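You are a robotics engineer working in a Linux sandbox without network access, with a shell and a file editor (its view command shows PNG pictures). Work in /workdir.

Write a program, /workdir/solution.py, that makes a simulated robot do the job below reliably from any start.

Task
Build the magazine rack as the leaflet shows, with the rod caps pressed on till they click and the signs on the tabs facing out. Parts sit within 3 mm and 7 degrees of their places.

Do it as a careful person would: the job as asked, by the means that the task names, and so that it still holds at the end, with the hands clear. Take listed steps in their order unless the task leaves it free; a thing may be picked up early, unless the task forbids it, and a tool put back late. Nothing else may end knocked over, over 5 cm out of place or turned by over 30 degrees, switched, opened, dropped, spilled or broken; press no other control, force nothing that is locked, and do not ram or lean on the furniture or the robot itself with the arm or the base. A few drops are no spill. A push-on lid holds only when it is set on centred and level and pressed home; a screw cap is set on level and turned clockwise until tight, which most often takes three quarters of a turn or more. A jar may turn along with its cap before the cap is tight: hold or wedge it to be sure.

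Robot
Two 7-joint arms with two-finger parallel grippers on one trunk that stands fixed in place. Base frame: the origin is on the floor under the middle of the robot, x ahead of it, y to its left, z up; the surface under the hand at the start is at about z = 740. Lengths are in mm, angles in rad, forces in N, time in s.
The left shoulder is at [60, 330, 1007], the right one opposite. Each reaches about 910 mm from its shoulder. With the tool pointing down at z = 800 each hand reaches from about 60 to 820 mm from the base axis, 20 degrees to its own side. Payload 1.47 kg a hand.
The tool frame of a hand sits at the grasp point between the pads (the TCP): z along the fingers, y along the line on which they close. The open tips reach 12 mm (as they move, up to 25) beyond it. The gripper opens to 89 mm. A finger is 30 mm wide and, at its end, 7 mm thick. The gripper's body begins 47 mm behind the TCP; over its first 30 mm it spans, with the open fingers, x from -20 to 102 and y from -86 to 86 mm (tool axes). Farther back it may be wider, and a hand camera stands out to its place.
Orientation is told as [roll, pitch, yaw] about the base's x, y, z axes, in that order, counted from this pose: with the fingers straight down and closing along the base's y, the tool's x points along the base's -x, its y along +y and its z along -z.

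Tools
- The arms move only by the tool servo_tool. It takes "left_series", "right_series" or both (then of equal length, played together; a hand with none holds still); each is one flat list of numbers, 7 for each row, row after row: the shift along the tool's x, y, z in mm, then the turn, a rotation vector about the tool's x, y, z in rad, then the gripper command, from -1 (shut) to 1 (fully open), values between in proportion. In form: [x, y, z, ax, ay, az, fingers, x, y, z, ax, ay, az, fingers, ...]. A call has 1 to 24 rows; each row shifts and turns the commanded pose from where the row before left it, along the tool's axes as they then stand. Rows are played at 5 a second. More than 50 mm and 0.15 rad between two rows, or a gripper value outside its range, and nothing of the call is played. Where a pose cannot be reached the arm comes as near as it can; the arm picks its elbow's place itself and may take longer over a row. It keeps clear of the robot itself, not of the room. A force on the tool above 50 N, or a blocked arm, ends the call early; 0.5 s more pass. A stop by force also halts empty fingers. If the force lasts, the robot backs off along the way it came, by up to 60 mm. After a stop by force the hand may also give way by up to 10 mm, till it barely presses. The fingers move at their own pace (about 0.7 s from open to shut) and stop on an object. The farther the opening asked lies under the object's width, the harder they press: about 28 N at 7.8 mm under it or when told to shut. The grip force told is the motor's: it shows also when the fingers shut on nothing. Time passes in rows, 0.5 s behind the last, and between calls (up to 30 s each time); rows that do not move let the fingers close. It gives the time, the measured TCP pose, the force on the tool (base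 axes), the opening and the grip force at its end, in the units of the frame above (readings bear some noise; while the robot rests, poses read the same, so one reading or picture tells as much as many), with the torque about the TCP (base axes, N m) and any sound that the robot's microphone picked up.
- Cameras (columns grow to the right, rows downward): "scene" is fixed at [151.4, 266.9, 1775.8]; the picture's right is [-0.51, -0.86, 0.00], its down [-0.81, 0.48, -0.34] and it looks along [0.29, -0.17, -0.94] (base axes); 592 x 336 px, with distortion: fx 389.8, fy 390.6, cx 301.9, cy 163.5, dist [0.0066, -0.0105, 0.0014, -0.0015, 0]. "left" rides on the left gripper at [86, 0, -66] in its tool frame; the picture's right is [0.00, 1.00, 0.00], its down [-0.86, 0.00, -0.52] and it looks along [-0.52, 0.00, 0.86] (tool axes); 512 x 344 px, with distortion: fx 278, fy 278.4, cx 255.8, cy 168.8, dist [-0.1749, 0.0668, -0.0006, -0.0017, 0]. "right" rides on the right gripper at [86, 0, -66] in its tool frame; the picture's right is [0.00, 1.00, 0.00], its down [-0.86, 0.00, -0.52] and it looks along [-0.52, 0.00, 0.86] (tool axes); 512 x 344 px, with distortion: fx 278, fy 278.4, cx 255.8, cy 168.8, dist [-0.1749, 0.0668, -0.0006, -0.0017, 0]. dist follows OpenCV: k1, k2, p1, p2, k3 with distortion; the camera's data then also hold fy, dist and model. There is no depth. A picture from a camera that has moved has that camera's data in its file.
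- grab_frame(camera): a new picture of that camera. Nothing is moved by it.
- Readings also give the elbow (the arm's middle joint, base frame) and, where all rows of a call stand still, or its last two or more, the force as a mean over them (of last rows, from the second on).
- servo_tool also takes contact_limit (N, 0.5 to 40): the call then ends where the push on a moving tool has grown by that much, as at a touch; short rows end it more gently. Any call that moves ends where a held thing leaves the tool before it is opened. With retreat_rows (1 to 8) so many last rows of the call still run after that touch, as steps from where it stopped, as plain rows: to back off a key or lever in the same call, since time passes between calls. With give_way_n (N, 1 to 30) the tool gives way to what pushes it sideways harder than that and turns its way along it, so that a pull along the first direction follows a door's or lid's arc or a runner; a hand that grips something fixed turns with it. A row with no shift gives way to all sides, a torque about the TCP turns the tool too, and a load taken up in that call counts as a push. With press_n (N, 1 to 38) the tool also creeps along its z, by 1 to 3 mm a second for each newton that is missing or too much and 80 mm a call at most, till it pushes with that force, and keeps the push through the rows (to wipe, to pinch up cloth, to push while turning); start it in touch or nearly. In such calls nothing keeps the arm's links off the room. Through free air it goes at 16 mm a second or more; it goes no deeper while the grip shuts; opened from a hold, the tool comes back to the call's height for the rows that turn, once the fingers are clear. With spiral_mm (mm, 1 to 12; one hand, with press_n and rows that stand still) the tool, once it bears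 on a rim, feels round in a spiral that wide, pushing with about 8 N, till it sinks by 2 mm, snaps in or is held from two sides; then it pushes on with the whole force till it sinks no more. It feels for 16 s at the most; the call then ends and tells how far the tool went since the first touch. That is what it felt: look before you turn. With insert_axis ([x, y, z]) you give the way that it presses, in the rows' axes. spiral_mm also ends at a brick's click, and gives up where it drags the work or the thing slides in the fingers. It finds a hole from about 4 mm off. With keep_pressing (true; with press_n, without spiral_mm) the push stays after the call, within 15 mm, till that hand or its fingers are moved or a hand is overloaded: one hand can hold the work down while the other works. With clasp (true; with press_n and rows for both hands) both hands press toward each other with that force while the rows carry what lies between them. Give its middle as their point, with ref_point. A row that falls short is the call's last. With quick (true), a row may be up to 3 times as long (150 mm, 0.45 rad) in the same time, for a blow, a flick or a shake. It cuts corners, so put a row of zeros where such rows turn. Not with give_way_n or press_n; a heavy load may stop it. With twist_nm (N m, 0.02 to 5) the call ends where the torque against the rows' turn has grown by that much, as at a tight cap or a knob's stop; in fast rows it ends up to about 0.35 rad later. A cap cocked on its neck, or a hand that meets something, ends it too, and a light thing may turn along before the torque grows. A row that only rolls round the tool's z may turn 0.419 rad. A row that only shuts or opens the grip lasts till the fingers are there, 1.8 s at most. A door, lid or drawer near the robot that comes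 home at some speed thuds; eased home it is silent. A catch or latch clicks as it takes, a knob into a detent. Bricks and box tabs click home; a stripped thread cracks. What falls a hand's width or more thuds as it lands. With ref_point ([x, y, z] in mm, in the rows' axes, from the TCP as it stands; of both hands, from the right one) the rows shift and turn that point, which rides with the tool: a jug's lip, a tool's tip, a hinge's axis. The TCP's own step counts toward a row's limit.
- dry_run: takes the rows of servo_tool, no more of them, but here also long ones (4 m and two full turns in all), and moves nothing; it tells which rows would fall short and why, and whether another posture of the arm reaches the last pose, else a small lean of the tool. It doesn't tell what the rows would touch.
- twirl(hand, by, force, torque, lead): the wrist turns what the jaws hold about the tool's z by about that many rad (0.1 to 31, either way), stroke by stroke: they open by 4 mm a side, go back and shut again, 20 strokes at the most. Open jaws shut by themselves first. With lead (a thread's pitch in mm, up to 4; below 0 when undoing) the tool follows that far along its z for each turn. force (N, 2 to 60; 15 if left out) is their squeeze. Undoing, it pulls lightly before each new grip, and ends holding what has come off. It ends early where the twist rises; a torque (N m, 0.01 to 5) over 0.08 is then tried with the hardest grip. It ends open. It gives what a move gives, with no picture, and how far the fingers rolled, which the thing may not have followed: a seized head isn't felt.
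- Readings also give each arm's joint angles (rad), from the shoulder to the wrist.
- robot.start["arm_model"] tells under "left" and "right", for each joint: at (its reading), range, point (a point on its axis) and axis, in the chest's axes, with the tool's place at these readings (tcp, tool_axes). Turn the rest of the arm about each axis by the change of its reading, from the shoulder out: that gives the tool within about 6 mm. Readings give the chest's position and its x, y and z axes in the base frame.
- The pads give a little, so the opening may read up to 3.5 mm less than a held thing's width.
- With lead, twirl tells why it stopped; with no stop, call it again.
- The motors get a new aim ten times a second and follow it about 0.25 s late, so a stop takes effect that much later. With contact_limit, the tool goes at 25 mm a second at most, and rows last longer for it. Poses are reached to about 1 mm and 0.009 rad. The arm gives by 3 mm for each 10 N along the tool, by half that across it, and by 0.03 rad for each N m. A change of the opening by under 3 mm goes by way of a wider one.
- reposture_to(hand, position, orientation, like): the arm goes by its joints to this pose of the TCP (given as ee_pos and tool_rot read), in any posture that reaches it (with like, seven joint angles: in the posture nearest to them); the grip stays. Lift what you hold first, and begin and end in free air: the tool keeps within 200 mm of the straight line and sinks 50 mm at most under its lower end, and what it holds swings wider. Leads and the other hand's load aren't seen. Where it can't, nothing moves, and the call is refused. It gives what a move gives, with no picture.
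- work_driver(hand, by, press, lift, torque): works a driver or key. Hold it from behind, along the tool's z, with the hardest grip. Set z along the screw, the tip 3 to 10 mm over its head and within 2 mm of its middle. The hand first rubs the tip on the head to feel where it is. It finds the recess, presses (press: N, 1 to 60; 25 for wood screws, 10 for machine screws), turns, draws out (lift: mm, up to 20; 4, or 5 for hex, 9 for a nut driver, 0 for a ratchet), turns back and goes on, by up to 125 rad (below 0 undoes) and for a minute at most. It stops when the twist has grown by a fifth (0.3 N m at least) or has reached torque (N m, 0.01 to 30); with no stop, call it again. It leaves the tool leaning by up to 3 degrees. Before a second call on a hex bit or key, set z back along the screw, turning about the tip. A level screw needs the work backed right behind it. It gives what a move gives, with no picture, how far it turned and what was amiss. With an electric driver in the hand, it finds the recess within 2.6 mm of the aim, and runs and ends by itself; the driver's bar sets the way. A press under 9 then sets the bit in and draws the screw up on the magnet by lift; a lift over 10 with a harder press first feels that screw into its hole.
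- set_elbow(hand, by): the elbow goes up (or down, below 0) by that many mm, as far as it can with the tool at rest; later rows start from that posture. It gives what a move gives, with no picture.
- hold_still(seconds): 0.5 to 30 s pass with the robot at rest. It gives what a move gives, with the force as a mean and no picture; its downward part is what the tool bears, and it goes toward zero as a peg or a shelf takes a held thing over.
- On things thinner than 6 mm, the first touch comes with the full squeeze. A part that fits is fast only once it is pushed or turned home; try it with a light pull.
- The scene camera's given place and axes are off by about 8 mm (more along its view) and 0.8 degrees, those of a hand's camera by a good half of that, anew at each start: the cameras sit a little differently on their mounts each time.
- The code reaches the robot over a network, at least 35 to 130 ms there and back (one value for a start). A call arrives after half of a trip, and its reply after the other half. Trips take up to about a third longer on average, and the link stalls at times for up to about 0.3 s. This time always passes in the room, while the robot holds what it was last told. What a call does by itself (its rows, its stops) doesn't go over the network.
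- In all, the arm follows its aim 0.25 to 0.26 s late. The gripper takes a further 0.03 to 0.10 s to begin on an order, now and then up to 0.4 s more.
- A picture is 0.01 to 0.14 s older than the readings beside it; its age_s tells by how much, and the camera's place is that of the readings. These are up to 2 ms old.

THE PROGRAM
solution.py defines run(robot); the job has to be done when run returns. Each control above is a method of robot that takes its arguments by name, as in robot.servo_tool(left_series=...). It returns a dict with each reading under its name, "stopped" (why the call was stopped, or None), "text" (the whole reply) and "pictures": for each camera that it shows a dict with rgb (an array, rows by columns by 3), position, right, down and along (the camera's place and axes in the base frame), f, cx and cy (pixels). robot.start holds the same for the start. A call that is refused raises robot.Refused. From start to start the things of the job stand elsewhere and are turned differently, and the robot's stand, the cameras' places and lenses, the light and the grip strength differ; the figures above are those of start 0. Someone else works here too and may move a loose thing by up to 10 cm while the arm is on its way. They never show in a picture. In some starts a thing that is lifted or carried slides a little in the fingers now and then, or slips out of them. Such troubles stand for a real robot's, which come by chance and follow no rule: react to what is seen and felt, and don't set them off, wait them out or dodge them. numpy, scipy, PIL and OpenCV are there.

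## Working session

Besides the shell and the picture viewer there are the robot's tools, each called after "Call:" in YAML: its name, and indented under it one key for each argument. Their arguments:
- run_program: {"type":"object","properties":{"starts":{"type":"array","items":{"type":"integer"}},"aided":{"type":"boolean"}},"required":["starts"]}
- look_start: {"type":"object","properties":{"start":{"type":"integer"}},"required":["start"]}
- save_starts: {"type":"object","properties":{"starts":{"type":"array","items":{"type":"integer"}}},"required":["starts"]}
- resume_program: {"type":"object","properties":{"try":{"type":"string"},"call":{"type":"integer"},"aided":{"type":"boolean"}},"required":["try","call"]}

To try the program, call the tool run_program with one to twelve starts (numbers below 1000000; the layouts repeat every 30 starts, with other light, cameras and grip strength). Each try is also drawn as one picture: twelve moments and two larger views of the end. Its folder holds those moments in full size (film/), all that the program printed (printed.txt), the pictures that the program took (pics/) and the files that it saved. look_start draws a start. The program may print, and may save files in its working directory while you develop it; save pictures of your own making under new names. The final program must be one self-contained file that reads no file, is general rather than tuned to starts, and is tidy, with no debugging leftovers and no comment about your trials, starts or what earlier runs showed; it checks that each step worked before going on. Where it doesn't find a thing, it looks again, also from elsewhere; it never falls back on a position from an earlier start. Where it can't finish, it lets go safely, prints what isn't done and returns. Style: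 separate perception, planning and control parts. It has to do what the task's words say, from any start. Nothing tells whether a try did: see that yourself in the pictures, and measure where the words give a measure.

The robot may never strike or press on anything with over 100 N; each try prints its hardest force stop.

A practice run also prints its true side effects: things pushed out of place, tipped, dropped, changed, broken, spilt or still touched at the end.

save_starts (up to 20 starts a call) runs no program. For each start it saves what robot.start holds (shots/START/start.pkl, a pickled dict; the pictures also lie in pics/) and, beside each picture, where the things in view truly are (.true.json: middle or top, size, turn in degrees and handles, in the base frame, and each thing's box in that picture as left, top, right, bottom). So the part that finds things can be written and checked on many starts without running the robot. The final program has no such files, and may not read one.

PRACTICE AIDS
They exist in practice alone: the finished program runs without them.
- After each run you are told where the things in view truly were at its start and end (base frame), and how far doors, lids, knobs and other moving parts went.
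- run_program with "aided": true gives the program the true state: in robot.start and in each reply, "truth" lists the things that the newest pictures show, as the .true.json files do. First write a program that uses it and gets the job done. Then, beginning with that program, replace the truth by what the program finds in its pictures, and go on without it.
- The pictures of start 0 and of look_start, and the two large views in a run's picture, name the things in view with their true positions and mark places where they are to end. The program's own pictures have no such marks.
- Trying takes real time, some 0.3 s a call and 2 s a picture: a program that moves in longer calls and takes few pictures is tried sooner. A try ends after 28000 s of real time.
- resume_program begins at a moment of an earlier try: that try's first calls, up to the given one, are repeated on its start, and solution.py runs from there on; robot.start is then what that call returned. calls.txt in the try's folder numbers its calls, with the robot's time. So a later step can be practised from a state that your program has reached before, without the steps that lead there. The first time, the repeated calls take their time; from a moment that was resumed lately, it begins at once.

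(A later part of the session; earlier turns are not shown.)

```bash
cd /workdir && cat src/1_head.py src/2_kit.py src/3_vision.py
```

```text
"""Builds the magazine rack of the leaflet: dividers, end boards, tie rods, rod caps and season tabs.

Lengths are in mm and forces in N; angles are in degrees unless they are rotation vectors.
The rack's frame lies in the middle of the base's top face: x along the slots, away from the tabs,
y to the left, z up.
"""
from functools import partial
from typing import Callable, NamedTuple

import cv2
import numpy as np
from scipy import ndimage
from scipy.spatial import ConvexHull
from scipy.spatial.transform import Rotation


class Trouble(Exception):
    """A step could not be done."""


class Lost(Trouble):
    """A part has left the fingers."""


# ---------------------------------------------------------------------------------------------
# Geometry
# ---------------------------------------------------------------------------------------------

def rotation(rotvec):
    return cv2.Rodrigues(np.asarray(rotvec, float))[0]


def rotvec_of(matrix):
    return Rotation.from_matrix(matrix).as_rotvec()


def unit(vectors):
    return vectors / np.maximum(np.linalg.norm(vectors, axis=-1, keepdims=True), 1e-9)


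class Pose:
    """A place with its axes. `a @ b` chains poses, `a @ points` carries points along."""

    def __init__(self, p=(0, 0, 0), axes=np.eye(3)):
        self.p = np.array(p, float)
        self.axes = np.array(axes, float)

    def __matmul__(self, other):
        if isinstance(other, Pose):
            return Pose(self @ other.p, self.axes @ other.axes)
        return np.asarray(other, float) @ self.axes.T + self.p

    def inv(self):
        return Pose(-self.p @ self.axes, self.axes.T)

    def shifted(self, shift):
        """Moved along the axes of the outer frame."""
        return Pose(self.p + shift, self.axes)

    def nudged(self, step):
        """Moved by a shift and a rotation vector in its own axes."""
        return self @ Pose(step[:3], rotation(step[3:6]))

    def step_to(self, other):
        """The shift and rotation vector, in its own axes, that lead to the other pose."""
        between = self.inv() @ other
        return np.r_[between.p, rotvec_of(between.axes)]

    @property
    def yaw(self):
        return np.degrees(np.arctan2(-self.axes[0, 1], self.axes[1, 1]))


def at(x=0.0, y=0.0, z=0.0, roll=0.0, pitch=0.0, yaw=0.0):
    return Pose((x, y, z), Rotation.from_euler("xyz", (roll, pitch, yaw), degrees=True).as_matrix())


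def distance(a, b):
    return np.linalg.norm(a.p - b.p)


def grid(xs=(0,), ys=(0,), zs=(0,)):
    return np.stack(np.meshgrid(xs, ys, zs, indexing="ij"), -1).reshape(-1, 3).astype(float)


def span(reach, step):
    count = int(round(reach / step))
    return step * np.arange(-count, count + 1)


UP = np.array([0, 0, 1.0])
FINGERS_DOWN = Pose(axes=np.diag([-1.0, 1.0, -1.0]))
CAMERA_MOUNT = Pose((86.3, 0, -66), np.array([[0, 1, 0], [-0.85574, 0, -0.5174], [-0.5174, 0, 0.85574]]).T)
FULL_GAP = 89.0
TABLE_Z = 740.0


def tip_reach(gap):
    """How far the finger tips stand out beyond the TCP at this opening."""
    return np.interp(gap, (0, 30, 45, 65, FULL_GAP), (25, 25, 23.5, 19.5, 12))


# ---------------------------------------------------------------------------------------------
# The kit and its leaflet
# ---------------------------------------------------------------------------------------------

MAT_Z = TABLE_Z + 9                # top of the project board
BASE_SIZE = (300.0, 210.0, 20.0)
SLOT_PITCH = 42.0
SLOT_X, SLOT_SIZE = 12.0, (251.2, 7.2)
TAB_SLOT_X, TAB_SLOT_SIZE = -134.1, (5.0, 33.2)
SLOT_DEPTH = 10.0


class Plate(NamedTuple):
    """A flat part. Its frame lies in the middle of its lower edge: x along it, y across, z up."""
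    name: str
    thickness: float
    half_outline: tuple            # (x, z) from the lower corner round to the middle of the top
    tilt: float = 2.5              # with which it is dipped into its slot, one corner first,
    inset: float = 4.0             # how far from the slot's end,
    last_tilt: float = 0.0         # and the tilt that it keeps until it is let go

    @property
    def length(self):
        return 2 * self.half_outline[0][0]

    @property
    def height(self):
        return self.half_outline[-1][1]

    @property
    def outline(self):
        return [*self.half_outline, *((-x, z) for x, z in self.half_outline[-2::-1])]


DIVIDER = Plate("divider", 6.0, ((125, 0), (125, 111), (121, 121), (111, 125), (0, 125)))
END_BOARD = Plate("end board", 6.0, ((125, 0), (125, 118), (120, 127), (97, 141), (50, 156), (0, 160)))
# A tab stays tilted away from its left neighbour, which leaves room for the finger between them.
TAB = Plate("tab", 4.0, ((16, 0), (16, 36), (12, 40), (0, 40)), tilt=13, inset=2, last_tilt=7)
HOLE_X, HOLE_Z = 112.0, 85.0       # the rod holes in a board's frame

# Round parts as (y, radius) along their axis. A rod's frame lies under its head, y toward its tip;
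# a cap's lies in its mouth, y toward its closed end.
ROD_LENGTH = 190.0
ROD_SHAFT = ((0, 4), (ROD_LENGTH - 4, 4), (ROD_LENGTH, 1.6))
ROD_HEAD = ((-20, 8), (-19, 10), (-17, 11), (-3, 11), (-1, 10), (0, 8))
CAP_BODY = ((0, 10), (1, 11), (18, 11), (21, 10), (22, 8))
CAP_BORE_DEPTH = 13.0
ROD_REST = 18.0                    # how high the kit holds a rod's axis over the project board

# The leaflet's steps; slots count from the middle one to the left.
DIVIDER_SLOTS = (1, 0, -1)
END_BOARD_SLOTS = (-2, 2)
TABS_FROM_LEFT = ("green", "pink", "yellow", "blue")


# ---------------------------------------------------------------------------------------------
# Perception: cameras and the fitting of outlines
# ---------------------------------------------------------------------------------------------

BRIGHT = np.float32([0.5, 0.4, 0.1])
GAMMA = 2.2
GOOD_FIT = 0.6                     # the share of an outline that lies on edges when the thing is found,
FAIR_FIT = 0.4                     # and the share that will do where it is known to be


class Camera:
    """A hand camera, with what is known of the errors in its given place and of its colour cast."""

    def __init__(self):
        self.mount_error = np.zeros(6)
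        self.offsets = []
        self.grey = np.ones(3, np.float32)

    def note_offset(self, given_tool, read_tool):
        self.offsets.append(np.r_[given_tool.p - read_tool.p, rotvec_of(given_tool.axes @ read_tool.axes.T)])

    def tool_pose(self, given_tool):
        offset = np.median(self.offsets, axis=0)
        return Pose(given_tool.p - offset[:3], rotation(-offset[3:]) @ given_tool.axes)


class View:
    """One picture of a hand camera."""

    def __init__(self, picture, camera, read_tool, gap):
        self.rgb = picture["rgb"].astype(np.float32) / camera.grey
        self.focal = np.array([picture["f"], picture.get("fy", picture["f"])])
        self.centre = np.array([picture["cx"], picture["cy"]])
        self.distortion = picture.get("dist", np.zeros(5))
        axes = np.array([picture["right"], picture["down"], picture["along"]]).T
        self.given_tool = Pose(picture["position"], rotation(rotvec_of(axes))) @ CAMERA_MOUNT.inv()
        self.camera = camera
        camera.note_offset(self.given_tool, read_tool)
        self.update()
        self.free = self._free_of_fingers(gap)
        self._slopes = {}

    def update(self):
        self.tool = self.camera.tool_pose(self.given_tool)
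        self.pose = (self.tool @ CAMERA_MOUNT).nudged(self.camera.mount_error)

    def _free_of_fingers(self, gap):
        covered = np.ones(self.rgb.shape[:2], np.uint8)
        covered[5:-5, 5:-5] = 0
        tip = tip_reach(gap) - 1.3
        for sections in (((0, 0, 8), (17, 0, 9)), ((17, 0, 13), (40, -1, 14)), ((36, -1, 18), (62, -gap / 6, 34))):
            corners = np.array([(x, gap / 2 + y, tip - back) for back, *ys in sections for y in ys for x in (-16, 17)])
            for side in (1, -1):
                pixels = self.project(self.tool @ (corners * (1, side, 1)))
                cv2.fillConvexPoly(covered, cv2.convexHull(np.round(pixels).astype(np.int32)), 1)
        return 1 - cv2.dilate(covered, np.ones((5, 5), np.uint8))

    def project(self, points, pose=None):
        """Pixels of points in the base frame."""
        local = (pose or self.pose).inv() @ points
        depth = np.maximum(local[..., 2], 1e-3)
        x, y = np.clip(local[..., 0] / depth, -2, 2), np.clip(local[..., 1] / depth, -2, 2)
        k1, k2, p1, p2, k3 = self.distortion
        r2 = x * x + y * y
        gain = 1 + r2 * (k1 + r2 * (k2 + r2 * k3))
        u = x * gain + 2 * p1 * x * y + p2 * (r2 + 2 * x * x)
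        v = y * gain + 2 * p2 * x * y + p1 * (r2 + 2 * y * y)
        return np.stack([u, v], -1) * self.focal + self.centre

    def on_plane(self, pixel, plane):
        """The point of a plane that a pixel shows, in the plane's frame."""
        lens = np.array([[self.focal[0], 0, self.centre[0]], [0, self.focal[1], self.centre[1]], [0, 0, 1]])
        flat = cv2.undistortPoints(np.float64(pixel).reshape(1, 1, 2), lens, np.float64(self.distortion))
        eye = plane.inv() @ self.pose
        ray = eye.axes @ np.r_[flat.ravel(), 1]
        return eye.p - ray * eye.p[2] / min(ray[2], -1e-3)

    @staticmethod
    def sample(image, pixels, how=cv2.INTER_LINEAR):
        flat = pixels.reshape(-1, 2).astype(np.float32)
        table = np.resize(flat, (-(-len(flat) // 256), 256, 2))
        values = cv2.remap(image, table, None, how, borderMode=cv2.BORDER_REPLICATE)
        return values.reshape(-1, *image.shape[2:])[:len(flat)].reshape(*pixels.shape[:-1], *image.shape[2:])

    def shows(self, pixels):
        return self.sample(self.free, pixels, cv2.INTER_NEAREST) > 0

    def colours(self, points):
        """The colours at those of the points that are in view."""
        pixels = self.project(points)
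        return self.sample(self.rgb, pixels)[self.shows(pixels)]

    def from_above(self, plane, xs, ys):
        """The picture as it falls on a plane's grid (rows along x), and where it is valid."""
        pixels = self.project(plane @ grid(xs, ys)).reshape(len(xs), len(ys), 2)
        return self.sample(self.rgb, pixels), self.shows(pixels)

    def layers(self, tint):
        return self.rgb if tint is None else (self.rgb @ np.float32(tint))[..., None]

    def slopes(self, tint):
        """Change per pixel to the right and downward, as a share of the brightness there."""
        key = None if tint is None else tuple(tint)
        if key not in self._slopes:
            smooth = cv2.GaussianBlur(self.layers(tint), (0, 0), 0.8).reshape(*self.free.shape, -1)
            level = cv2.GaussianBlur(self.rgb @ BRIGHT, (0, 0), 2)[..., None] + 15
            self._slopes[key] = [np.gradient(smooth, axis=axis) / level for axis in (1, 0)]
        return self._slopes[key]


class Outline(NamedTuple):
    """Short pieces of edge: where they lie, which way they run and which way is outside."""
    points: np.ndarray
    along: np.ndarray
    outward: np.ndarray

    def placed(self, pose):
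        return Outline(pose @ self.points, self.along @ pose.axes.T, self.outward @ pose.axes.T)

    def only(self, keep):
        return Outline(*(part[keep] for part in self))

    def seen_in(self, view):
        """Pixels, directions and outward normals in a picture."""
        pixels = view.project(self.points)
        along = unit(view.project(self.points + 0.5 * self.along) - pixels)
        normal = along[:, ::-1] * (1, -1)
        outside = ((view.project(self.points + 0.5 * self.outward) - pixels) * normal).sum(1)
        return pixels, along, normal * np.where(outside < 0, -1, 1)[:, None]


def joined(outlines):
    return Outline(*(np.concatenate(parts) for parts in zip(*outlines)))


def edge(a, b, outward, step):
    a, b = np.array(a, float), np.array(b, float)
    count = max(1, int(round(np.linalg.norm(b - a) / step)))
    share = (np.arange(count)[:, None] + 0.5) / count
    return Outline(a + share * (b - a), np.tile(unit(b - a), (count, 1)), np.tile(outward, (count, 1)).astype(float))


def silhouette(vertices, eye, step):
    """The outline of a convex body as seen from a point."""
    middle = vertices.mean(0)
    forward = unit(middle - eye)
    across = np.linalg.svd(forward[None])[2][1:]
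    rays = vertices - eye
    ring = vertices[ConvexHull(rays @ across.T / np.maximum(rays @ forward, 1)[:, None]).vertices]
    pieces = []
    for a, b in zip(ring, np.roll(ring, -1, 0)):
        outward = unit(np.cross(b - a, a - eye))
        pieces.append(edge(a, b, outward * np.sign(outward @ (a - middle)), step))
    return joined(pieces)


class Shape(NamedTuple):
    """How a thing looks: its outline for an eye in its frame, and a tint that is stronger inside it."""
    outline: Callable
    tint: object = None

    def placed(self, pose, view):
        return self.outline(pose.inv() @ view.pose.p).placed(pose)


class Found(NamedTuple):
    pose: Pose
    quality: float


def edge_strength(view, shape, pose, shifts):
    """How well the outline lies on edges of the picture, for each of many shifts of the pose."""
    outline = shape.placed(pose, view)
    _, along, normal = outline.seen_in(view)
    pixels = view.project(outline.points + shifts[:, None])
    right, down = (view.sample(slope, pixels).reshape(*pixels.shape[:2], -1) for slope in view.slopes(shape.tint))
    across = right * normal[:, :1] + down * normal[:, 1:]
    lengthwise = np.linalg.norm(right * along[:, :1] + down * along[:, 1:], axis=-1)
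    across = np.linalg.norm(across, axis=-1) if shape.tint is None else -across[..., 0]
    strength = np.maximum(across - lengthwise, 0)
    shown = view.shows(pixels)
    return (shown * strength / (strength + 0.06)).sum(1) / np.maximum(shown.sum(1), 0.5 * shown.shape[1])


def search(views, shape, poses, shifts):
    """For each shift (in the poses' own axes), the best of the poses; the best fitting come first."""
    scores = np.array([np.mean([edge_strength(view, shape, pose, shifts @ pose.axes.T) for view in views], axis=0)
                       for pose in poses])
    best = scores.max(0)
    for index in np.argsort(-best):
        yield Found(poses[scores[:, index].argmax()] @ Pose(shifts[index]), best[index])


def nearby_edges(view, outline, tint, reach):
    """The edges of a picture within so many pixels of an outline: pixels, normals, found, in view."""
    pixels, along, normal = outline.seen_in(view)
    offsets = span(reach + 2, 0.5)
    line = pixels[:, None] + normal[:, None] * offsets[:, None]
    strip = np.stack([line + side * along[:, None] for side in (-1, 0, 1)])
    colours = view.sample(view.rgb, strip, cv2.INTER_CUBIC).mean(0)
    level = (colours @ BRIGHT).mean(1)
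    if reach < 3 and (tint is None or tint is BRIGHT):     # a lens blurs linear light, so edges lie true in that
        scale = level[:, None, None] + 5
        colours = scale / GAMMA * (np.maximum(colours, 0) / scale) ** GAMMA
    slope = 2 * ndimage.gaussian_filter1d(colours, 1.2, axis=1, order=1, mode="nearest")
    slope = np.linalg.norm(slope, axis=-1) / 1.7 if tint is None else -slope @ np.float32(tint)
    before, here, after = slope[:, 3:-5], slope[:, 4:-4], slope[:, 5:-3]
    peaks = np.where((here >= before) & (here > after), here, 0)
    pick = np.arange(len(pixels)), np.argmax(peaks * np.exp(-0.5 * (offsets[4:-4] / reach) ** 2), axis=1)
    bend = np.minimum(before[pick] - 2 * here[pick] + after[pick], -1e-6)
    offset = offsets[4:-4][pick[1]] + 0.25 * np.clip((before[pick] - after[pick]) / bend, -2, 2)
    shown = view.shows(pixels)
    found = shown & (peaks[pick] > 1.5 + 0.02 * level)
    return pixels + normal * offset[:, None], normal, found, shown


def solve(misses, start, slack, softness, worth=60):
    """Robust least squares on misses in pixels, with each unknown held near 0 by its slack.

    Neighbouring misses err alike, so together they count as no more than `worth` measurements.
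    """
    values = start.copy()
    base = misses(values)
    if len(base) < 4:
        return values
    nudges = np.minimum(slack, 1) * 1e-2
    slopes = np.stack([(misses(values + step) - base) / size for step, size in zip(np.diag(nudges), nudges)], 1)
    trust = min(1.0, worth / len(base)) / 0.25 ** 2
    for _ in range(8):
        miss = base + slopes @ (values - start)
        weighted = slopes.T * (trust / (1 + (miss / softness) ** 2))
        values = values - np.linalg.solve(weighted @ slopes + np.diag(slack ** -2.0),
                                          weighted @ miss + values / slack ** 2)
    return values


def fit(views, shape, guess, slack, reaches=(4, 2.5, 1.5)):
    """Lays a shape on the pictures' edges. The slack is how far off the guess may be (mm and degrees)."""
    slack = np.r_[slack[:3], np.radians(slack[3:]), 0.2] + 1e-4
    values = np.zeros(7)
    for reach in reaches:
        pose = guess.nudged(values)
        outlines = [shape.outline(pose.inv() @ view.pose.p) for view in views]
        edges = [nearby_edges(view, outline.placed(pose), shape.tint, reach) for view, outline in zip(views, outlines)]

        def misses(trial):
            moved = guess.nudged(trial)
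            return np.concatenate([((view.project(moved @ outline.points) - pixels) * normal).sum(1)[found] + trial[6]
                                   for view, outline, (pixels, normal, found, _) in zip(views, outlines, edges)])

        values = solve(misses, values, slack, softness=reach / 4)
    expected = sum(max(shown.sum(), 0.4 * len(shown)) for *_, shown in edges)
    return Found(guess.nudged(values), np.sum(np.abs(misses(values)) < 0.7) / expected)
```

```bash
cd /workdir && cat src/4_things.py src/5_plan.py
```

```text
# ---------------------------------------------------------------------------------------------
# Perception: the base and the calibration of the cameras on it
# ---------------------------------------------------------------------------------------------

def slot_rectangles():
    """(x, y, length, width) of the base's slots."""
    return ([(SLOT_X, k * SLOT_PITCH, *SLOT_SIZE) for k in range(-2, 3)]
            + [(TAB_SLOT_X, (k - 1.5) * SLOT_PITCH, *TAB_SLOT_SIZE) for k in range(4)])


def rectangle_outline(x, y, length, width, sense, step):
    pieces = []
    for side in (-1, 1):
        dx, dy = length / 2 - 2, width / 2 - 2
        pieces.append(edge((x - dx, y + side * width / 2, 0), (x + dx, y + side * width / 2, 0),
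                           (0, side * sense, 0), step[0]))
        pieces.append(edge((x + side * length / 2, y - dy, 0), (x + side * length / 2, y + dy, 0),
                           (side * sense, 0, 0), step[1]))
    return joined(pieces)


BASE_RIM = rectangle_outline(0, 0, *BASE_SIZE[:2], 1, (12, 8))
BASE_OUTLINE = joined([BASE_RIM, *(rectangle_outline(*slot, -1, (16, 5)) for slot in slot_rectangles())])
BASE_SHAPE = Shape(lambda eye: BASE_OUTLINE, BRIGHT)


def hidden_by(box, points, eye):
    """Which points lie in or behind a box, given by its lowest and highest corner."""
    shares = (box[:, None] - points) / (eye - points + 1e-9)
    enter, leave = shares.min(0).max(1), shares.max(0).min(1)
    return (leave > np.maximum(enter, 0)) & (enter < 1)


def base_shape(boxes):
    """What the parts that stand in these boxes leave to be seen of the base."""
    def outline(eye):
        hidden = np.zeros(len(BASE_OUTLINE.points), bool)
        for box in boxes:
            hidden |= hidden_by(box, BASE_OUTLINE.points, eye)
        return BASE_OUTLINE.only(~hidden)
    return Shape(outline, BRIGHT)


def box_round(plate, slot):
    """The room that a plate takes up in its slot, however it leans."""
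    reach = plate.thickness / 2 + 0.05 * plate.height
    corners = slot @ grid((-plate.length / 2 - 2, plate.length / 2 + 2), (-reach, reach), (-1, plate.height - 8))
    return np.array([corners.min(0), corners.max(0)])


def relief(grey, valid):
    """Brightness against that of the surroundings, so that shadows count for little."""
    level = np.log(np.maximum(grey, 0) + 10).astype(np.float32)
    weight = valid.astype(np.float32)
    around = cv2.GaussianBlur(level * weight, (0, 0), 4) / (cv2.GaussianBlur(weight, (0, 0), 4) + 1e-6)
    return np.clip(cv2.GaussianBlur(level, (0, 0), 0.7) - around, -0.3, 0.3) * weight


def base_pattern(yaw, cell):
    """The base as it looks from above when turned so."""
    steps = span(184, cell / 2)
    x, y, _ = (at(yaw=yaw).inv() @ grid(steps, steps)).T
    grey = np.where((np.abs(x) < BASE_SIZE[0] / 2) & (np.abs(y) < BASE_SIZE[1] / 2), 170.0, 80.0)
    for slot_x, slot_y, length, width in slot_rectangles():
        grey[(np.abs(x - slot_x) < length / 2) & (np.abs(y - slot_y) < width / 2)] = 60
    grey = cv2.GaussianBlur(grey.reshape(len(steps), -1), (0, 0), 0.8)[::2, ::2]
    return relief(grey, np.ones_like(grey))


def find_base(view, height=MAT_Z + BASE_SIZE[2]):
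    """Searches a whole picture for the base."""
    cell = 2.0
    xs, ys = view.pose.p[0] + span(420, cell), view.pose.p[1] + span(560, cell)
    colours, valid = view.from_above(at(z=height), xs, ys)
    picture = relief(colours @ BRIGHT, valid)
    best = Found(Pose(), -np.inf)
    for yaw in span(45, 1.5):
        pattern = base_pattern(yaw, cell)
        match = cv2.matchTemplate(picture, pattern, cv2.TM_CCORR)
        row, column = np.array(np.unravel_index(match.argmax(), match.shape)) + len(pattern) // 2
        if match.max() > best.quality:
            best = Found(at(xs[row], ys[column], height, yaw=yaw), match.max())
    return fit([view], BASE_SHAPE, best.pose, (5, 5, 8, 0.5, 0.5, 2))


def refit_base(views, shape, rack):
    """The base near where it stood."""
    return fit(views, shape, rack, (3, 3, 0, 0, 0, 1), reaches=(8, 4, 2.5, 1.5))


def refind_base(views, shape, rack):
    """The base where it stood or, if it fits clearly better there, anywhere around."""
    near = refit_base(views, shape, rack)
    poses = [rack @ at(yaw=yaw) for yaw in span(15, 1.5)]
    candidates = distinct(search(views, shape, poses, grid(span(110, 2.5), span(110, 2.5))), (10, 10, 9), 8)
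    far = max((refit_base(views, shape, rough.pose) for rough in candidates), key=lambda found: found.quality)
    return far if far.quality > near.quality + 0.1 else near


def calibrate(views, rack):
    """Finds the cameras' mounting errors and the base's pose from pictures of the base from several sides."""
    cameras = list(dict.fromkeys(view.camera for view in views))
    on_rim = (np.arange(len(BASE_OUTLINE.points)) < len(BASE_RIM.points)).astype(int)
    level = at(*rack.p, yaw=rack.yaw)
    slack = np.r_[20, 20, 10, 5e-4, 5e-4, 0.05, np.tile([6, 6, 6, 0.01, 0.01, 0.01, 0.4, 0.4], len(cameras))]
    values = np.r_[np.zeros(6), *(np.r_[camera.mount_error, 0, 0] for camera in cameras)]

    def share_of(trial, camera):
        return trial[6:].reshape(-1, 8)[cameras.index(camera)]

    def apply():
        for camera in cameras:
            camera.mount_error = share_of(values, camera)[:6]
        for view in views:
            view.update()

    def misses(trial):
        points = level.nudged(trial) @ BASE_OUTLINE.points
        result = []
        for view, (pixels, normal, found, _) in zip(views, edges):
            own = share_of(trial, view.camera)
            projected = view.project(points, (view.tool @ CAMERA_MOUNT).nudged(own))
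            result.append((((projected - pixels) * normal).sum(1) + own[6 + on_rim])[found])
        return np.concatenate(result)

    apply()
    rough = [next(search([view], BASE_SHAPE, [rack], grid(span(14, 1), span(14, 1)))).pose for view in views]
    poses = [fit([view], BASE_SHAPE, pose, (5, 5, 8, 1, 1, 1)).pose for view, pose in zip(views, rough)]
    for reach in (2.5, 2.5, 2, 1.5):
        edges = [nearby_edges(view, BASE_OUTLINE.placed(pose), BRIGHT, reach) for view, pose in zip(views, poses)]
        for softness in (3, 1, 0.3):
            values = solve(misses, values, slack, softness, worth=150 * len(views))
        apply()
        poses = [level.nudged(values)] * len(views)
    shown = sum(shown.sum() for *_, shown in edges)
    return Found(poses[0], np.sum(np.abs(misses(values)) < 0.7) / max(shown, 1))


# ---------------------------------------------------------------------------------------------
# Perception: the loose parts
# ---------------------------------------------------------------------------------------------

class Colour(NamedTuple):
    hue: float
    hue_slack: float
    least_saturation: float
    tint: tuple

    def matches(self, rgb, leeway=0.0):
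        hue, saturation, value = cv2.cvtColor(np.float32(rgb).reshape(1, -1, 3), cv2.COLOR_RGB2HSV)[0].T
        like = np.abs((hue - self.hue + 180) % 360 - 180) < self.hue_slack
        return (like & (saturation > self.least_saturation - leeway) & (value > 15)).reshape(np.shape(rgb)[:-1])


COLOURS = {
    "red": Colour(0, 12, 0.6, (1, -0.6, -0.4)),
    "green": Colour(115, 40, 0.35, (-0.5, 1, -0.5)),
    "pink": Colour(345, 25, 0.27, (0.7, -1, 0.3)),
    "yellow": Colour(44, 14, 0.7, (0.6, 0.4, -1)),
    "blue": Colour(213, 22, 0.5, (-1, 0, 1)),
}
WOOD = (0.7, 0, -0.7)


def grey_of_mat(views, mat):
    """The colour in which pictures show the grey project board beside the base."""
    beside = mat @ grid(span(150, 20), (-140, -125, 125, 140))
    colours = np.concatenate([view.colours(beside) for view in views])
    colours = colours[colours.sum(1) > 60]
    return np.median(colours / colours.mean(1, keepdims=True), axis=0)


def plate_vertices(plate):
    return np.array([(x, side * plate.thickness / 2, z) for x, z in plate.outline for side in (-1, 1)], float)


def round_vertices(profile):
    turns = np.linspace(0, 2 * np.pi, 20, endpoint=False)
    return np.array([(radius * np.cos(turn), y, radius * np.sin(turn)) for y, radius in profile for turn in turns])


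def body_shape(bodies, step, tint=None, shown=None):
    """A thing made of convex bodies; `shown` picks the points of its outline that nothing covers."""
    def outline(eye):
        whole = joined([silhouette(vertices, eye, step) for vertices in bodies])
        return whole.only(shown(*whole.points.T)) if shown else whole
    return Shape(outline, tint)


def top_edge_shape(plate, tint):
    """The narrow upper face of a standing board, which shows even among other boards."""
    top = plate.outline[2:-2]
    half = plate.thickness / 2
    outline = joined([edge((a[0], side * half, a[1]), (b[0], side * half, b[1]), (0, side, 0), 6)
                      for a, b in zip(top, top[1:]) for side in (-1, 1)])
    return Shape(lambda eye: outline, tint)


def face_shape(plate, step):
    """The face of a flat part that is turned toward the eye."""
    def outline(eye):
        y = np.sign(eye[1]) * plate.thickness / 2
        corners = plate.outline
        return joined([edge((a[0], y, a[1]), (b[0], y, b[1]), unit(np.array([b[1] - a[1], 0, a[0] - b[0]])), step)
                       for a, b in zip(corners, corners[1:] + corners[:1])])
    return Shape(outline)


def distinct(candidates, apart, count):
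    """The first few of the candidates that do not lie on an earlier one."""
    kept = []
    for candidate in candidates:
        if all((np.abs(other.pose.step_to(candidate.pose)[:3]) > apart).any() for other in kept):
            kept.append(candidate)
            if len(kept) == count:
                break
    return kept


def colour_spots(view, colour, plane):
    """Where patches of a colour lie on a plane, in its frame; the purest and largest come first."""
    for leeway in (0, 0.1, 0.2):
        mask = cv2.morphologyEx(np.uint8(colour.matches(view.rgb, leeway)) * view.free, cv2.MORPH_OPEN, np.ones((3, 3)))
        _, _, sizes, centres = cv2.connectedComponentsWithStats(mask)
        areas = sizes[:, cv2.CC_STAT_AREA]
        yield from (view.on_plane(centres[k], plane) for k in np.argsort(-areas) if k and 30 < areas[k] < 5000)


def best_fits(views, shape, candidates, slack):
    fits = [fit(views, shape, candidate.pose, slack) for candidate in candidates]
    for f in fits: note('cand', P6(f.pose), round(f.quality, 2))
    return sorted((found for found in fits if found.quality > GOOD_FIT), key=lambda found: -found.quality)


def find_boards(views, mat, part):
    """Boards that stand on the project board, left of the base."""
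    near = BASE_SIZE[1] / 2 + 10
    shifts = grid(span(96, 8), np.arange(near, near + 350))
    candidates = distinct(search(views, part.at_rest, [mat], shifts), (300, 15, 9), 4)
    return best_fits(views, part.at_rest, candidates, (3, 2, 1, 0, 0, 1))


def find_rods(views, mat, part):
    """Rods that lie on their rests, right of the base."""
    shifts = grid(span(170, 2), span(90, 3) - BASE_SIZE[1] / 2 - ROD_LENGTH - 70, [ROD_REST])
    candidates = distinct(search(views, part.at_rest, [mat], shifts), (15, 300, 9), 3)
    return best_fits(views, part.at_rest, candidates, (2, 3, 1, 0.5, 0, 1))


def find_coloured(views, mat, part):
    """Small parts of one colour that lie or stand on the project board, right of the base."""
    level = mat @ at(z=part.height)
    spots = [Found(level @ Pose(spot), 1) for view in views for spot in colour_spots(view, part.colour, level)
             if -550 < spot[1] < -BASE_SIZE[1] / 2 - 15 and abs(spot[0]) < 220]
    candidates = []
    for spot, _ in distinct(spots, (8, 8, 9), 6):
        poses = [spot @ at(yaw=part.yaw + turn) @ Pose(-part.middle) for turn in span(10, 10)]
        candidates.append(next(search(views, part.at_rest, poses, grid(span(12, 1), span(12, 1)))))
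    return best_fits(views, part.at_rest, distinct(candidates, (10, 10, 9), 4), (2, 2, 0.5, 0.5, 0, 4))


def find_carried(view, part, guess):
    """A part between the fingers, where it may have slid and turned."""
    pads = part.grasp @ at(z=tip_reach(part.width) - 8)
    poses = [guess @ pads @ at(pitch=turn) @ pads.inv() for turn in span(12, 0.75)]
    rough = next(search([view], part.carried, poses, part.slides))
    fits = (fit([view], part.carried, pose, part.play, reaches=(6, 4, 2.5, 1.5)) for pose in (guess, rough.pose))
    unmoved, moved = fits
    note('   carried', P6(guess.inv() @ unmoved.pose), round(unmoved.quality, 2), P6(guess.inv() @ moved.pose), round(moved.quality, 2))
    return moved if moved.quality > unmoved.quality + 0.05 else unmoved


def find_along(views, shape, place, reach):
    """A part of the rack that may have shifted across the boards."""
    rough = next(search(views, shape, [place], grid([0], span(reach, 0.5))))
    return fit(views, shape, rough.pose, (0.5, 2, 0.5, 0, 0, 0.3))


# ---------------------------------------------------------------------------------------------
# Planning: poses of the tool, grasps and places
# ---------------------------------------------------------------------------------------------

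SHOULDERS = {"left": np.array([60.0, 330.0]), "right": np.array([60.0, -330.0])}
CAMERA_DIP = 58.8                  # how far the camera looks below the level when the fingers point down
DIP = 4.5                          # how deep a tilted plate's corner goes into its slot at first
PRESSED_IN = 0.6                   # how much lower a corner reads than the face on which it has stopped


def tool_at(place, yaw, lean=0.0):
    """Fingers down, with the camera looking toward the yaw; a lean swings both that way."""
    return at(*place, pitch=-lean, yaw=yaw) @ FINGERS_DOWN


def viewpoint(target, apart, yaw, dip):
    """The tool's pose from which its camera looks at a point."""
    axes = (tool_at((0, 0, 0), yaw, CAMERA_DIP - dip) @ CAMERA_MOUNT).axes
    return Pose(np.array(target) - apart * axes[:, 2], axes) @ CAMERA_MOUNT.inv()


def upright_posture(side, tool):
    """Rough joint angles for a pose, with the elbow over the line from the shoulder to the hand."""
    dx, dy = tool.p[:2] - SHOULDERS[side]
    sense = 1 if side == "right" else -1
    azimuth = np.arctan2(dy, dx)
    wrist = (sense * (azimuth - np.radians(tool.yaw))) % (2 * np.pi) - np.pi
    return [float(sense * azimuth), 0.0, 0.0, 2.0, 0.0, 1.1, float(wrist)]


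def pinch(point, yaw, lean, width, depth):
    """The tool's pose in which the shut fingers' tips reach so far past a point."""
    return tool_at(point, yaw, lean) @ at(z=depth - tip_reach(width))


class Part(NamedTuple):
    """How a kind of part is found and taken."""
    name: str
    finder: Callable
    lookouts: list                 # sets of viewpoints in the rack's frame, to be tried in turn
    at_rest: Shape
    carried: Shape
    grasp: Pose                    # the tool in the part's frame
    width: float                   # between the fingers
    opening: float
    slides: np.ndarray             # the shifts that it may make between the pads
    play: tuple                    # the slack for fitting it there
    colour: Colour = None
    middle: np.ndarray = None      # of its coloured patch, in its frame
    height: float = 0.0            # of that middle over the project board
    yaw: float = 0.0


DOWNWARD = grid(zs=np.arange(-14, 3.1, 0.5))


def board_part(plate, tint):
    lookouts = [[viewpoint((x, y, 110), apart, 180, 80) for y in ys]
                for x, apart, ys in ((0, 270, (170, 260, 350)), (30, 300, (400, 300, 200)))]
    return Part(plate.name, find_boards, lookouts, top_edge_shape(plate, tint), face_shape(plate, 6),
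                grasp=pinch((0, 0, plate.height), 180, 0, plate.thickness, 19.5), width=plate.thickness, opening=22,
                slides=grid(span(15, 1.5), [0], span(15, 1.5)), play=(2, 0.3, 2, 0.2, 1, 0.1))


def rod_part():
    bodies = [round_vertices(ROD_SHAFT), round_vertices(ROD_HEAD)]
    lookouts = [[viewpoint((70, -275, 0), 250, 90, 75)],
                [viewpoint((0, -300, 0), 330, 90, 80), viewpoint((60, -300, 0), 330, 130, 70)]]
    return Part("rod", find_rods, lookouts, body_shape(bodies, 4, WOOD), body_shape(bodies, 4),
                grasp=pinch((0, -18.5, 0), 90, 25, 22, 9), width=22, opening=40,
                slides=DOWNWARD, play=(0.5, 0.5, 1.5, 2, 0, 1))


def cap_part():
    red = COLOURS["red"]
    body = [round_vertices(CAP_BODY)]
    lookouts = [[viewpoint((-20, -260, 0), 240, 270, 55)], [viewpoint((20, -250, 0), 320, 250, 60)]]
    return Part("rod cap", find_coloured, lookouts, body_shape(body, 2, red.tint), body_shape(body, 2),
                grasp=pinch((0, 16.5, 0), 270, 8, 22, 3.8), width=22, opening=40,
                slides=DOWNWARD, play=(0.5, 1.5, 1.5, 2, 0, 1), colour=red, middle=np.array([0, 11.0, 0]), height=11)


def tab_part(name):
    colour = COLOURS[name]
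    body = [plate_vertices(TAB)]
    lookouts = [[viewpoint((-105, -250, 0), 270, 0, 66)], [viewpoint((-90, -240, 0), 340, -25, 68)]]
    return Part(f"{name} tab", find_coloured, lookouts,
                body_shape(body, 2, colour.tint, lambda x, y, z: z > 12), body_shape(body, 2),
                grasp=pinch((0, 6, TAB.height), -90, 13, TAB.length, 22), width=TAB.length, opening=48,
                slides=DOWNWARD, play=(0.7, 1.5, 2, 2.5, 0.7, 0.7),
                colour=colour, middle=np.array([0, 0, 24.0]), height=24, yaw=90)


def squared_by_pads(part, held):
    """The pads centre a part and set it square; it keeps only its shift and its turn in their plane."""
    return Pose().nudged(Pose().step_to(held @ part.grasp) * (1, 0, 1, 0, 1, 0)) @ part.grasp.inv()


BOARD_PARTS = {DIVIDER: board_part(DIVIDER, BRIGHT), END_BOARD: board_part(END_BOARD, None)}
ROD_PART = rod_part()
CAP_PART = cap_part()
HEAD_END = body_shape([round_vertices(ROD_HEAD)], 2, None, lambda x, y, z: y < -5)
CAP_END = body_shape([round_vertices(CAP_BODY)], 2, CAP_PART.colour.tint, lambda x, y, z: y > 8)

# (target on the rack, distance, yaw, dip)
CALIBRATION_SIGHTS = {
    "left": (((30, -50, 0), 300, 180, 58), ((-50, 50, 0), 270, 180, 85), ((0, 0, 0), 330, 270, 85),
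             ((0, 30, 0), 330, 235, 55), ((0, -30, 0), 330, 115, 70)),
    "right": (((0, 0, 0), 330, 170, 85), ((50, -50, 0), 300, 130, 60), ((-50, -50, 0), 290, 90, 74),
              ((0, 0, 0), 330, 90, 45)),
}
OVER_ALL = END_BOARD.height + 45   # with the TCP so high over the base, a hand and a small part clear every board
CLEAR_OF_RACK = -210.0             # and right of this y they pass beside it
INSPECTION = at(SLOT_X, 2 * SLOT_PITCH, END_BOARD.height - 5)
INSPECTOR = viewpoint((SLOT_X, 30, 120), 420, 90, 40)
WATCH_POST = viewpoint((SLOT_X, -100, 40), 320, 90, 75)
TOP_VIEW, LEFT_VIEW, RIGHT_VIEW = (viewpoint((SLOT_X, y, 100), 300, 180, 85) for y in (40, 115, -115))
PARKING = {"left": tool_at((0, 230, 290), 180), "right": tool_at((0, -400, 290), 90)}
# The boards hide most of the base from above; these places show its rim.
BASE_FROM_RIGHT = [INSPECTOR, viewpoint((-30, -100, 0), 420, 90, 62)]
BASE_FROM_FRONT = [viewpoint((-130, -40, 0), 330, 0, 66), viewpoint((-130, 30, 0), 380, 0, 72)]


def board_slot(index):
    return at(SLOT_X, index * SLOT_PITCH)


def tab_slot(index):
    """Counted from the left; a tab's y axis points out of its sign."""
    return at(TAB_SLOT_X, (1.5 - index) * SLOT_PITCH, yaw=90)


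def rod_place(end):
    """At the near (-1) or far (1) end of the boards."""
    return at(SLOT_X + end * HOLE_X, min(END_BOARD_SLOTS) * SLOT_PITCH - END_BOARD.thickness / 2, HOLE_Z - SLOT_DEPTH)


def cap_place(rod):
    return rod @ at(y=ROD_LENGTH - CAP_BORE_DEPTH)


def tilted_in(slot, plate, inset, across, lift, tilt):
    """A plate with one lower corner dipped into its slot, when the lift is 0; it tilts about the slot's rim."""
    rim = np.array([-plate.length / 2, 0, DIP])
    return slot @ at(rim[0] + inset, across, lift, pitch=-tilt) @ Pose(-rim)


def next_try(misses):
    """Where across a slot to try, given the places at which the plate stood on the rim."""
    spots = span(5, 0.1)
    belief = (1 + (spots / 0.8) ** 2) ** -1.5
    for miss in misses:
        belief *= 1 - 0.8 * np.exp(-0.5 * ((spots - miss) / 0.55) ** 2)
    return spots[ndimage.gaussian_filter1d(belief, 6).argmax()]


def route(start, end):
    """The corners of a way in the rack's frame: up, across and down. Right of the rack it may stay lower."""
    def raised(pose, height=None):
        return pose.shifted(UP * max(0.0, (height or (OVER_ALL if pose.p[1] > CLEAR_OF_RACK else 110)) - pose.p[2]))

    up, down = raised(start), raised(end)
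    if (up.p[1] > CLEAR_OF_RACK) == (down.p[1] > CLEAR_OF_RACK):
        return [up, down, end]
    border = up.nudged(up.step_to(down) * (CLEAR_OF_RACK - up.p[1]) / (down.p[1] - up.p[1]))
    return [up, raised(border, OVER_ALL), down, end]
```

```bash
cd /workdir && cat src/6_control.py
```

```text
# ---------------------------------------------------------------------------------------------
# Control: the hands
# ---------------------------------------------------------------------------------------------

MAX_ROWS = 24


class Link:
    """The robot, with its hands, its newest readings and the sounds that it has heard."""

    def __init__(self, robot):
        self.robot = robot
        self.readings = dict(robot.start)
        self.sounds = ""
        self.hands = Hand(self, "left"), Hand(self, "right")

    def call(self, tool, **arguments):
        try:
            reply = getattr(self.robot, tool)(**arguments)
        except self.robot.Refused as refusal:
            raise Trouble(f"the robot refused {tool}: {refusal}") from refusal
        self.readings.update(reply)
        self.sounds += str(reply.get("heard") or "")
        return reply

    def play(self, moves, **options):
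        """Runs one hand or both through poses, one to a row. Tells why they were stopped, if they were."""
        for first in range(0, max(map(len, moves.values())), MAX_ROWS):
            ways = {hand: [hand.aim, *stations[first:first + MAX_ROWS]] for hand, stations in moves.items()}
            series = {f"{hand.side}_series": hand.rows(way) for hand, way in ways.items()}
            stopped = self.call("servo_tool", **series, **options)["stopped"]
            if not stopped and any(distance(hand.pose, way[-1]) > 15 for hand, way in ways.items()):
                stopped = "out of reach"
            for hand, way in ways.items():
                hand.aim = nearest_on(way, hand.pose) if stopped else way[-1]
            for hand in self.hands:
                hand.check_load(stopped)
            if stopped:
                return stopped
        return None

    def together(self, targets, rows, **options):
        """Moves both hands at once, each in a straight line."""
        return self.play({hand: between(hand.aim, target, rows) for hand, target in targets.items()}, **options)


def between(start, end, count):
    way = start.step_to(end)
    return [start.nudged(way * (k + 1) / count) for k in range(count)]


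def nearest_on(way, tool):
    """The commanded pose after a stop: it lies on the rows' line, as far along as the tool got."""
    behind = way[0].shifted(10 * unit(way[0].p - way[1].p))
    line = [pose for a, b in zip([behind, *way], way) for pose in between(a, b, int(10 * distance(a, b)) + 5)]
    nearest = min(line, key=lambda pose: distance(pose, tool))
    return nearest if distance(nearest, tool) < 4 else tool


class Load:
    """A part between the fingers."""

    def __init__(self, part, held, home):
        self.part = part
        self.held = held           # its pose in the tool's frame
        self.home = home           # where it was taken


class Hand:
    """One arm with its gripper and camera."""

    def __init__(self, link, side):
        self.link, self.side = link, side
        self.camera = Camera()
        self.aim = self.pose
        self.opening = FULL_GAP
        self.load = None

    def reading(self, name):
        return self.link.readings[f"{self.side}_{name}"]

    @property
    def pose(self):
        return at(*self.reading("ee_pos"), *np.degrees(self.reading("tool_rot"))) @ FINGERS_DOWN

    @property
    def gap(self):
        return self.reading("finger_gap")

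    def holds(self, part):
        return -3.5 < self.gap - part.width < 2

    def check_load(self, stopped):
        told = f"({self.side} hand): the held thing left" in (stopped or "")
        if self.load and not self.opening and (told or not self.holds(self.load.part)):
            part, self.load = self.load.part, None
            self.open_to(part.opening)
            self.open_to(part.opening)
            raise Lost(f"the {part.name} has left the fingers")

    @property
    def load_pose(self):
        return self.pose @ self.load.held

    def bringing(self, place):
        """The tool's pose that brings the load to a place."""
        return place @ self.load.held.inv()

    def look(self):
        picture = self.link.call("grab_frame", camera=self.side)["pictures"][self.side]
        return View(picture, self.camera, self.pose, self.gap)

    def rows(self, way):
        grip = 2 * self.opening / FULL_GAP - 1
        return [float(value) for a, b in zip(way, way[1:]) for value in (*a.step_to(b), grip)]

    def _stations(self, waypoints, step, most=np.inf):
        stations = []
        for start, end in zip((self.aim, *waypoints), waypoints):
            turn = np.linalg.norm(start.step_to(end)[3:])
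            count = max(distance(start, end) / step, turn / min(0.14, step / 150))
            stations += between(start, end, int(min(most, np.ceil(count - 1e-3))))
        return stations or [self.aim]

    def go(self, *waypoints, step=40, rest=0):
        """Moves through free air in straight lines, by `step` mm a row.

        The tool scatters about its commanded pose, so each arrival corrects only a share of what it is off.
        """
        stopped = self.link.play({self: self._stations(waypoints, step) + [waypoints[-1]] * rest})
        if stopped:
            raise Trouble(f"the {self.side} hand did not get through: {stopped}")
        self.aim = self.aim.nudged(0.35 * self.aim.step_to(self.pose))

    def close_in(self, target, way, distances):
        """Goes to a pose in stages, from a direction, to arrive more exactly."""
        for apart in (*distances, 0):
            self.go(target.shifted(apart * np.asarray(way)), step=20)

    def feel(self, target, limit, step):
        """Moves until the push on the hand has grown by the limit. Tells whether it met something."""
        return bool(self.link.play({self: self._stations([target], step, MAX_ROWS)}, contact_limit=limit))

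    def open_to(self, opening, rest=2):
        self.opening = opening
        self.link.play({self: [self.aim] * rest})

    def swing_to(self, target):
        """Goes to a pose by the joints and takes a posture with the elbow up."""
        angles = Rotation.from_matrix(target.axes @ FINGERS_DOWN.axes).as_euler("xyz")
        reply = self.link.call("reposture_to", hand=self.side, position=target.p.tolist(),
                               orientation=angles.tolist(), like=upright_posture(self.side, target))
        self.aim = self.pose
        if reply["stopped"]:
            raise Trouble(f"the {self.side} arm was stopped: {reply['stopped']}")
```

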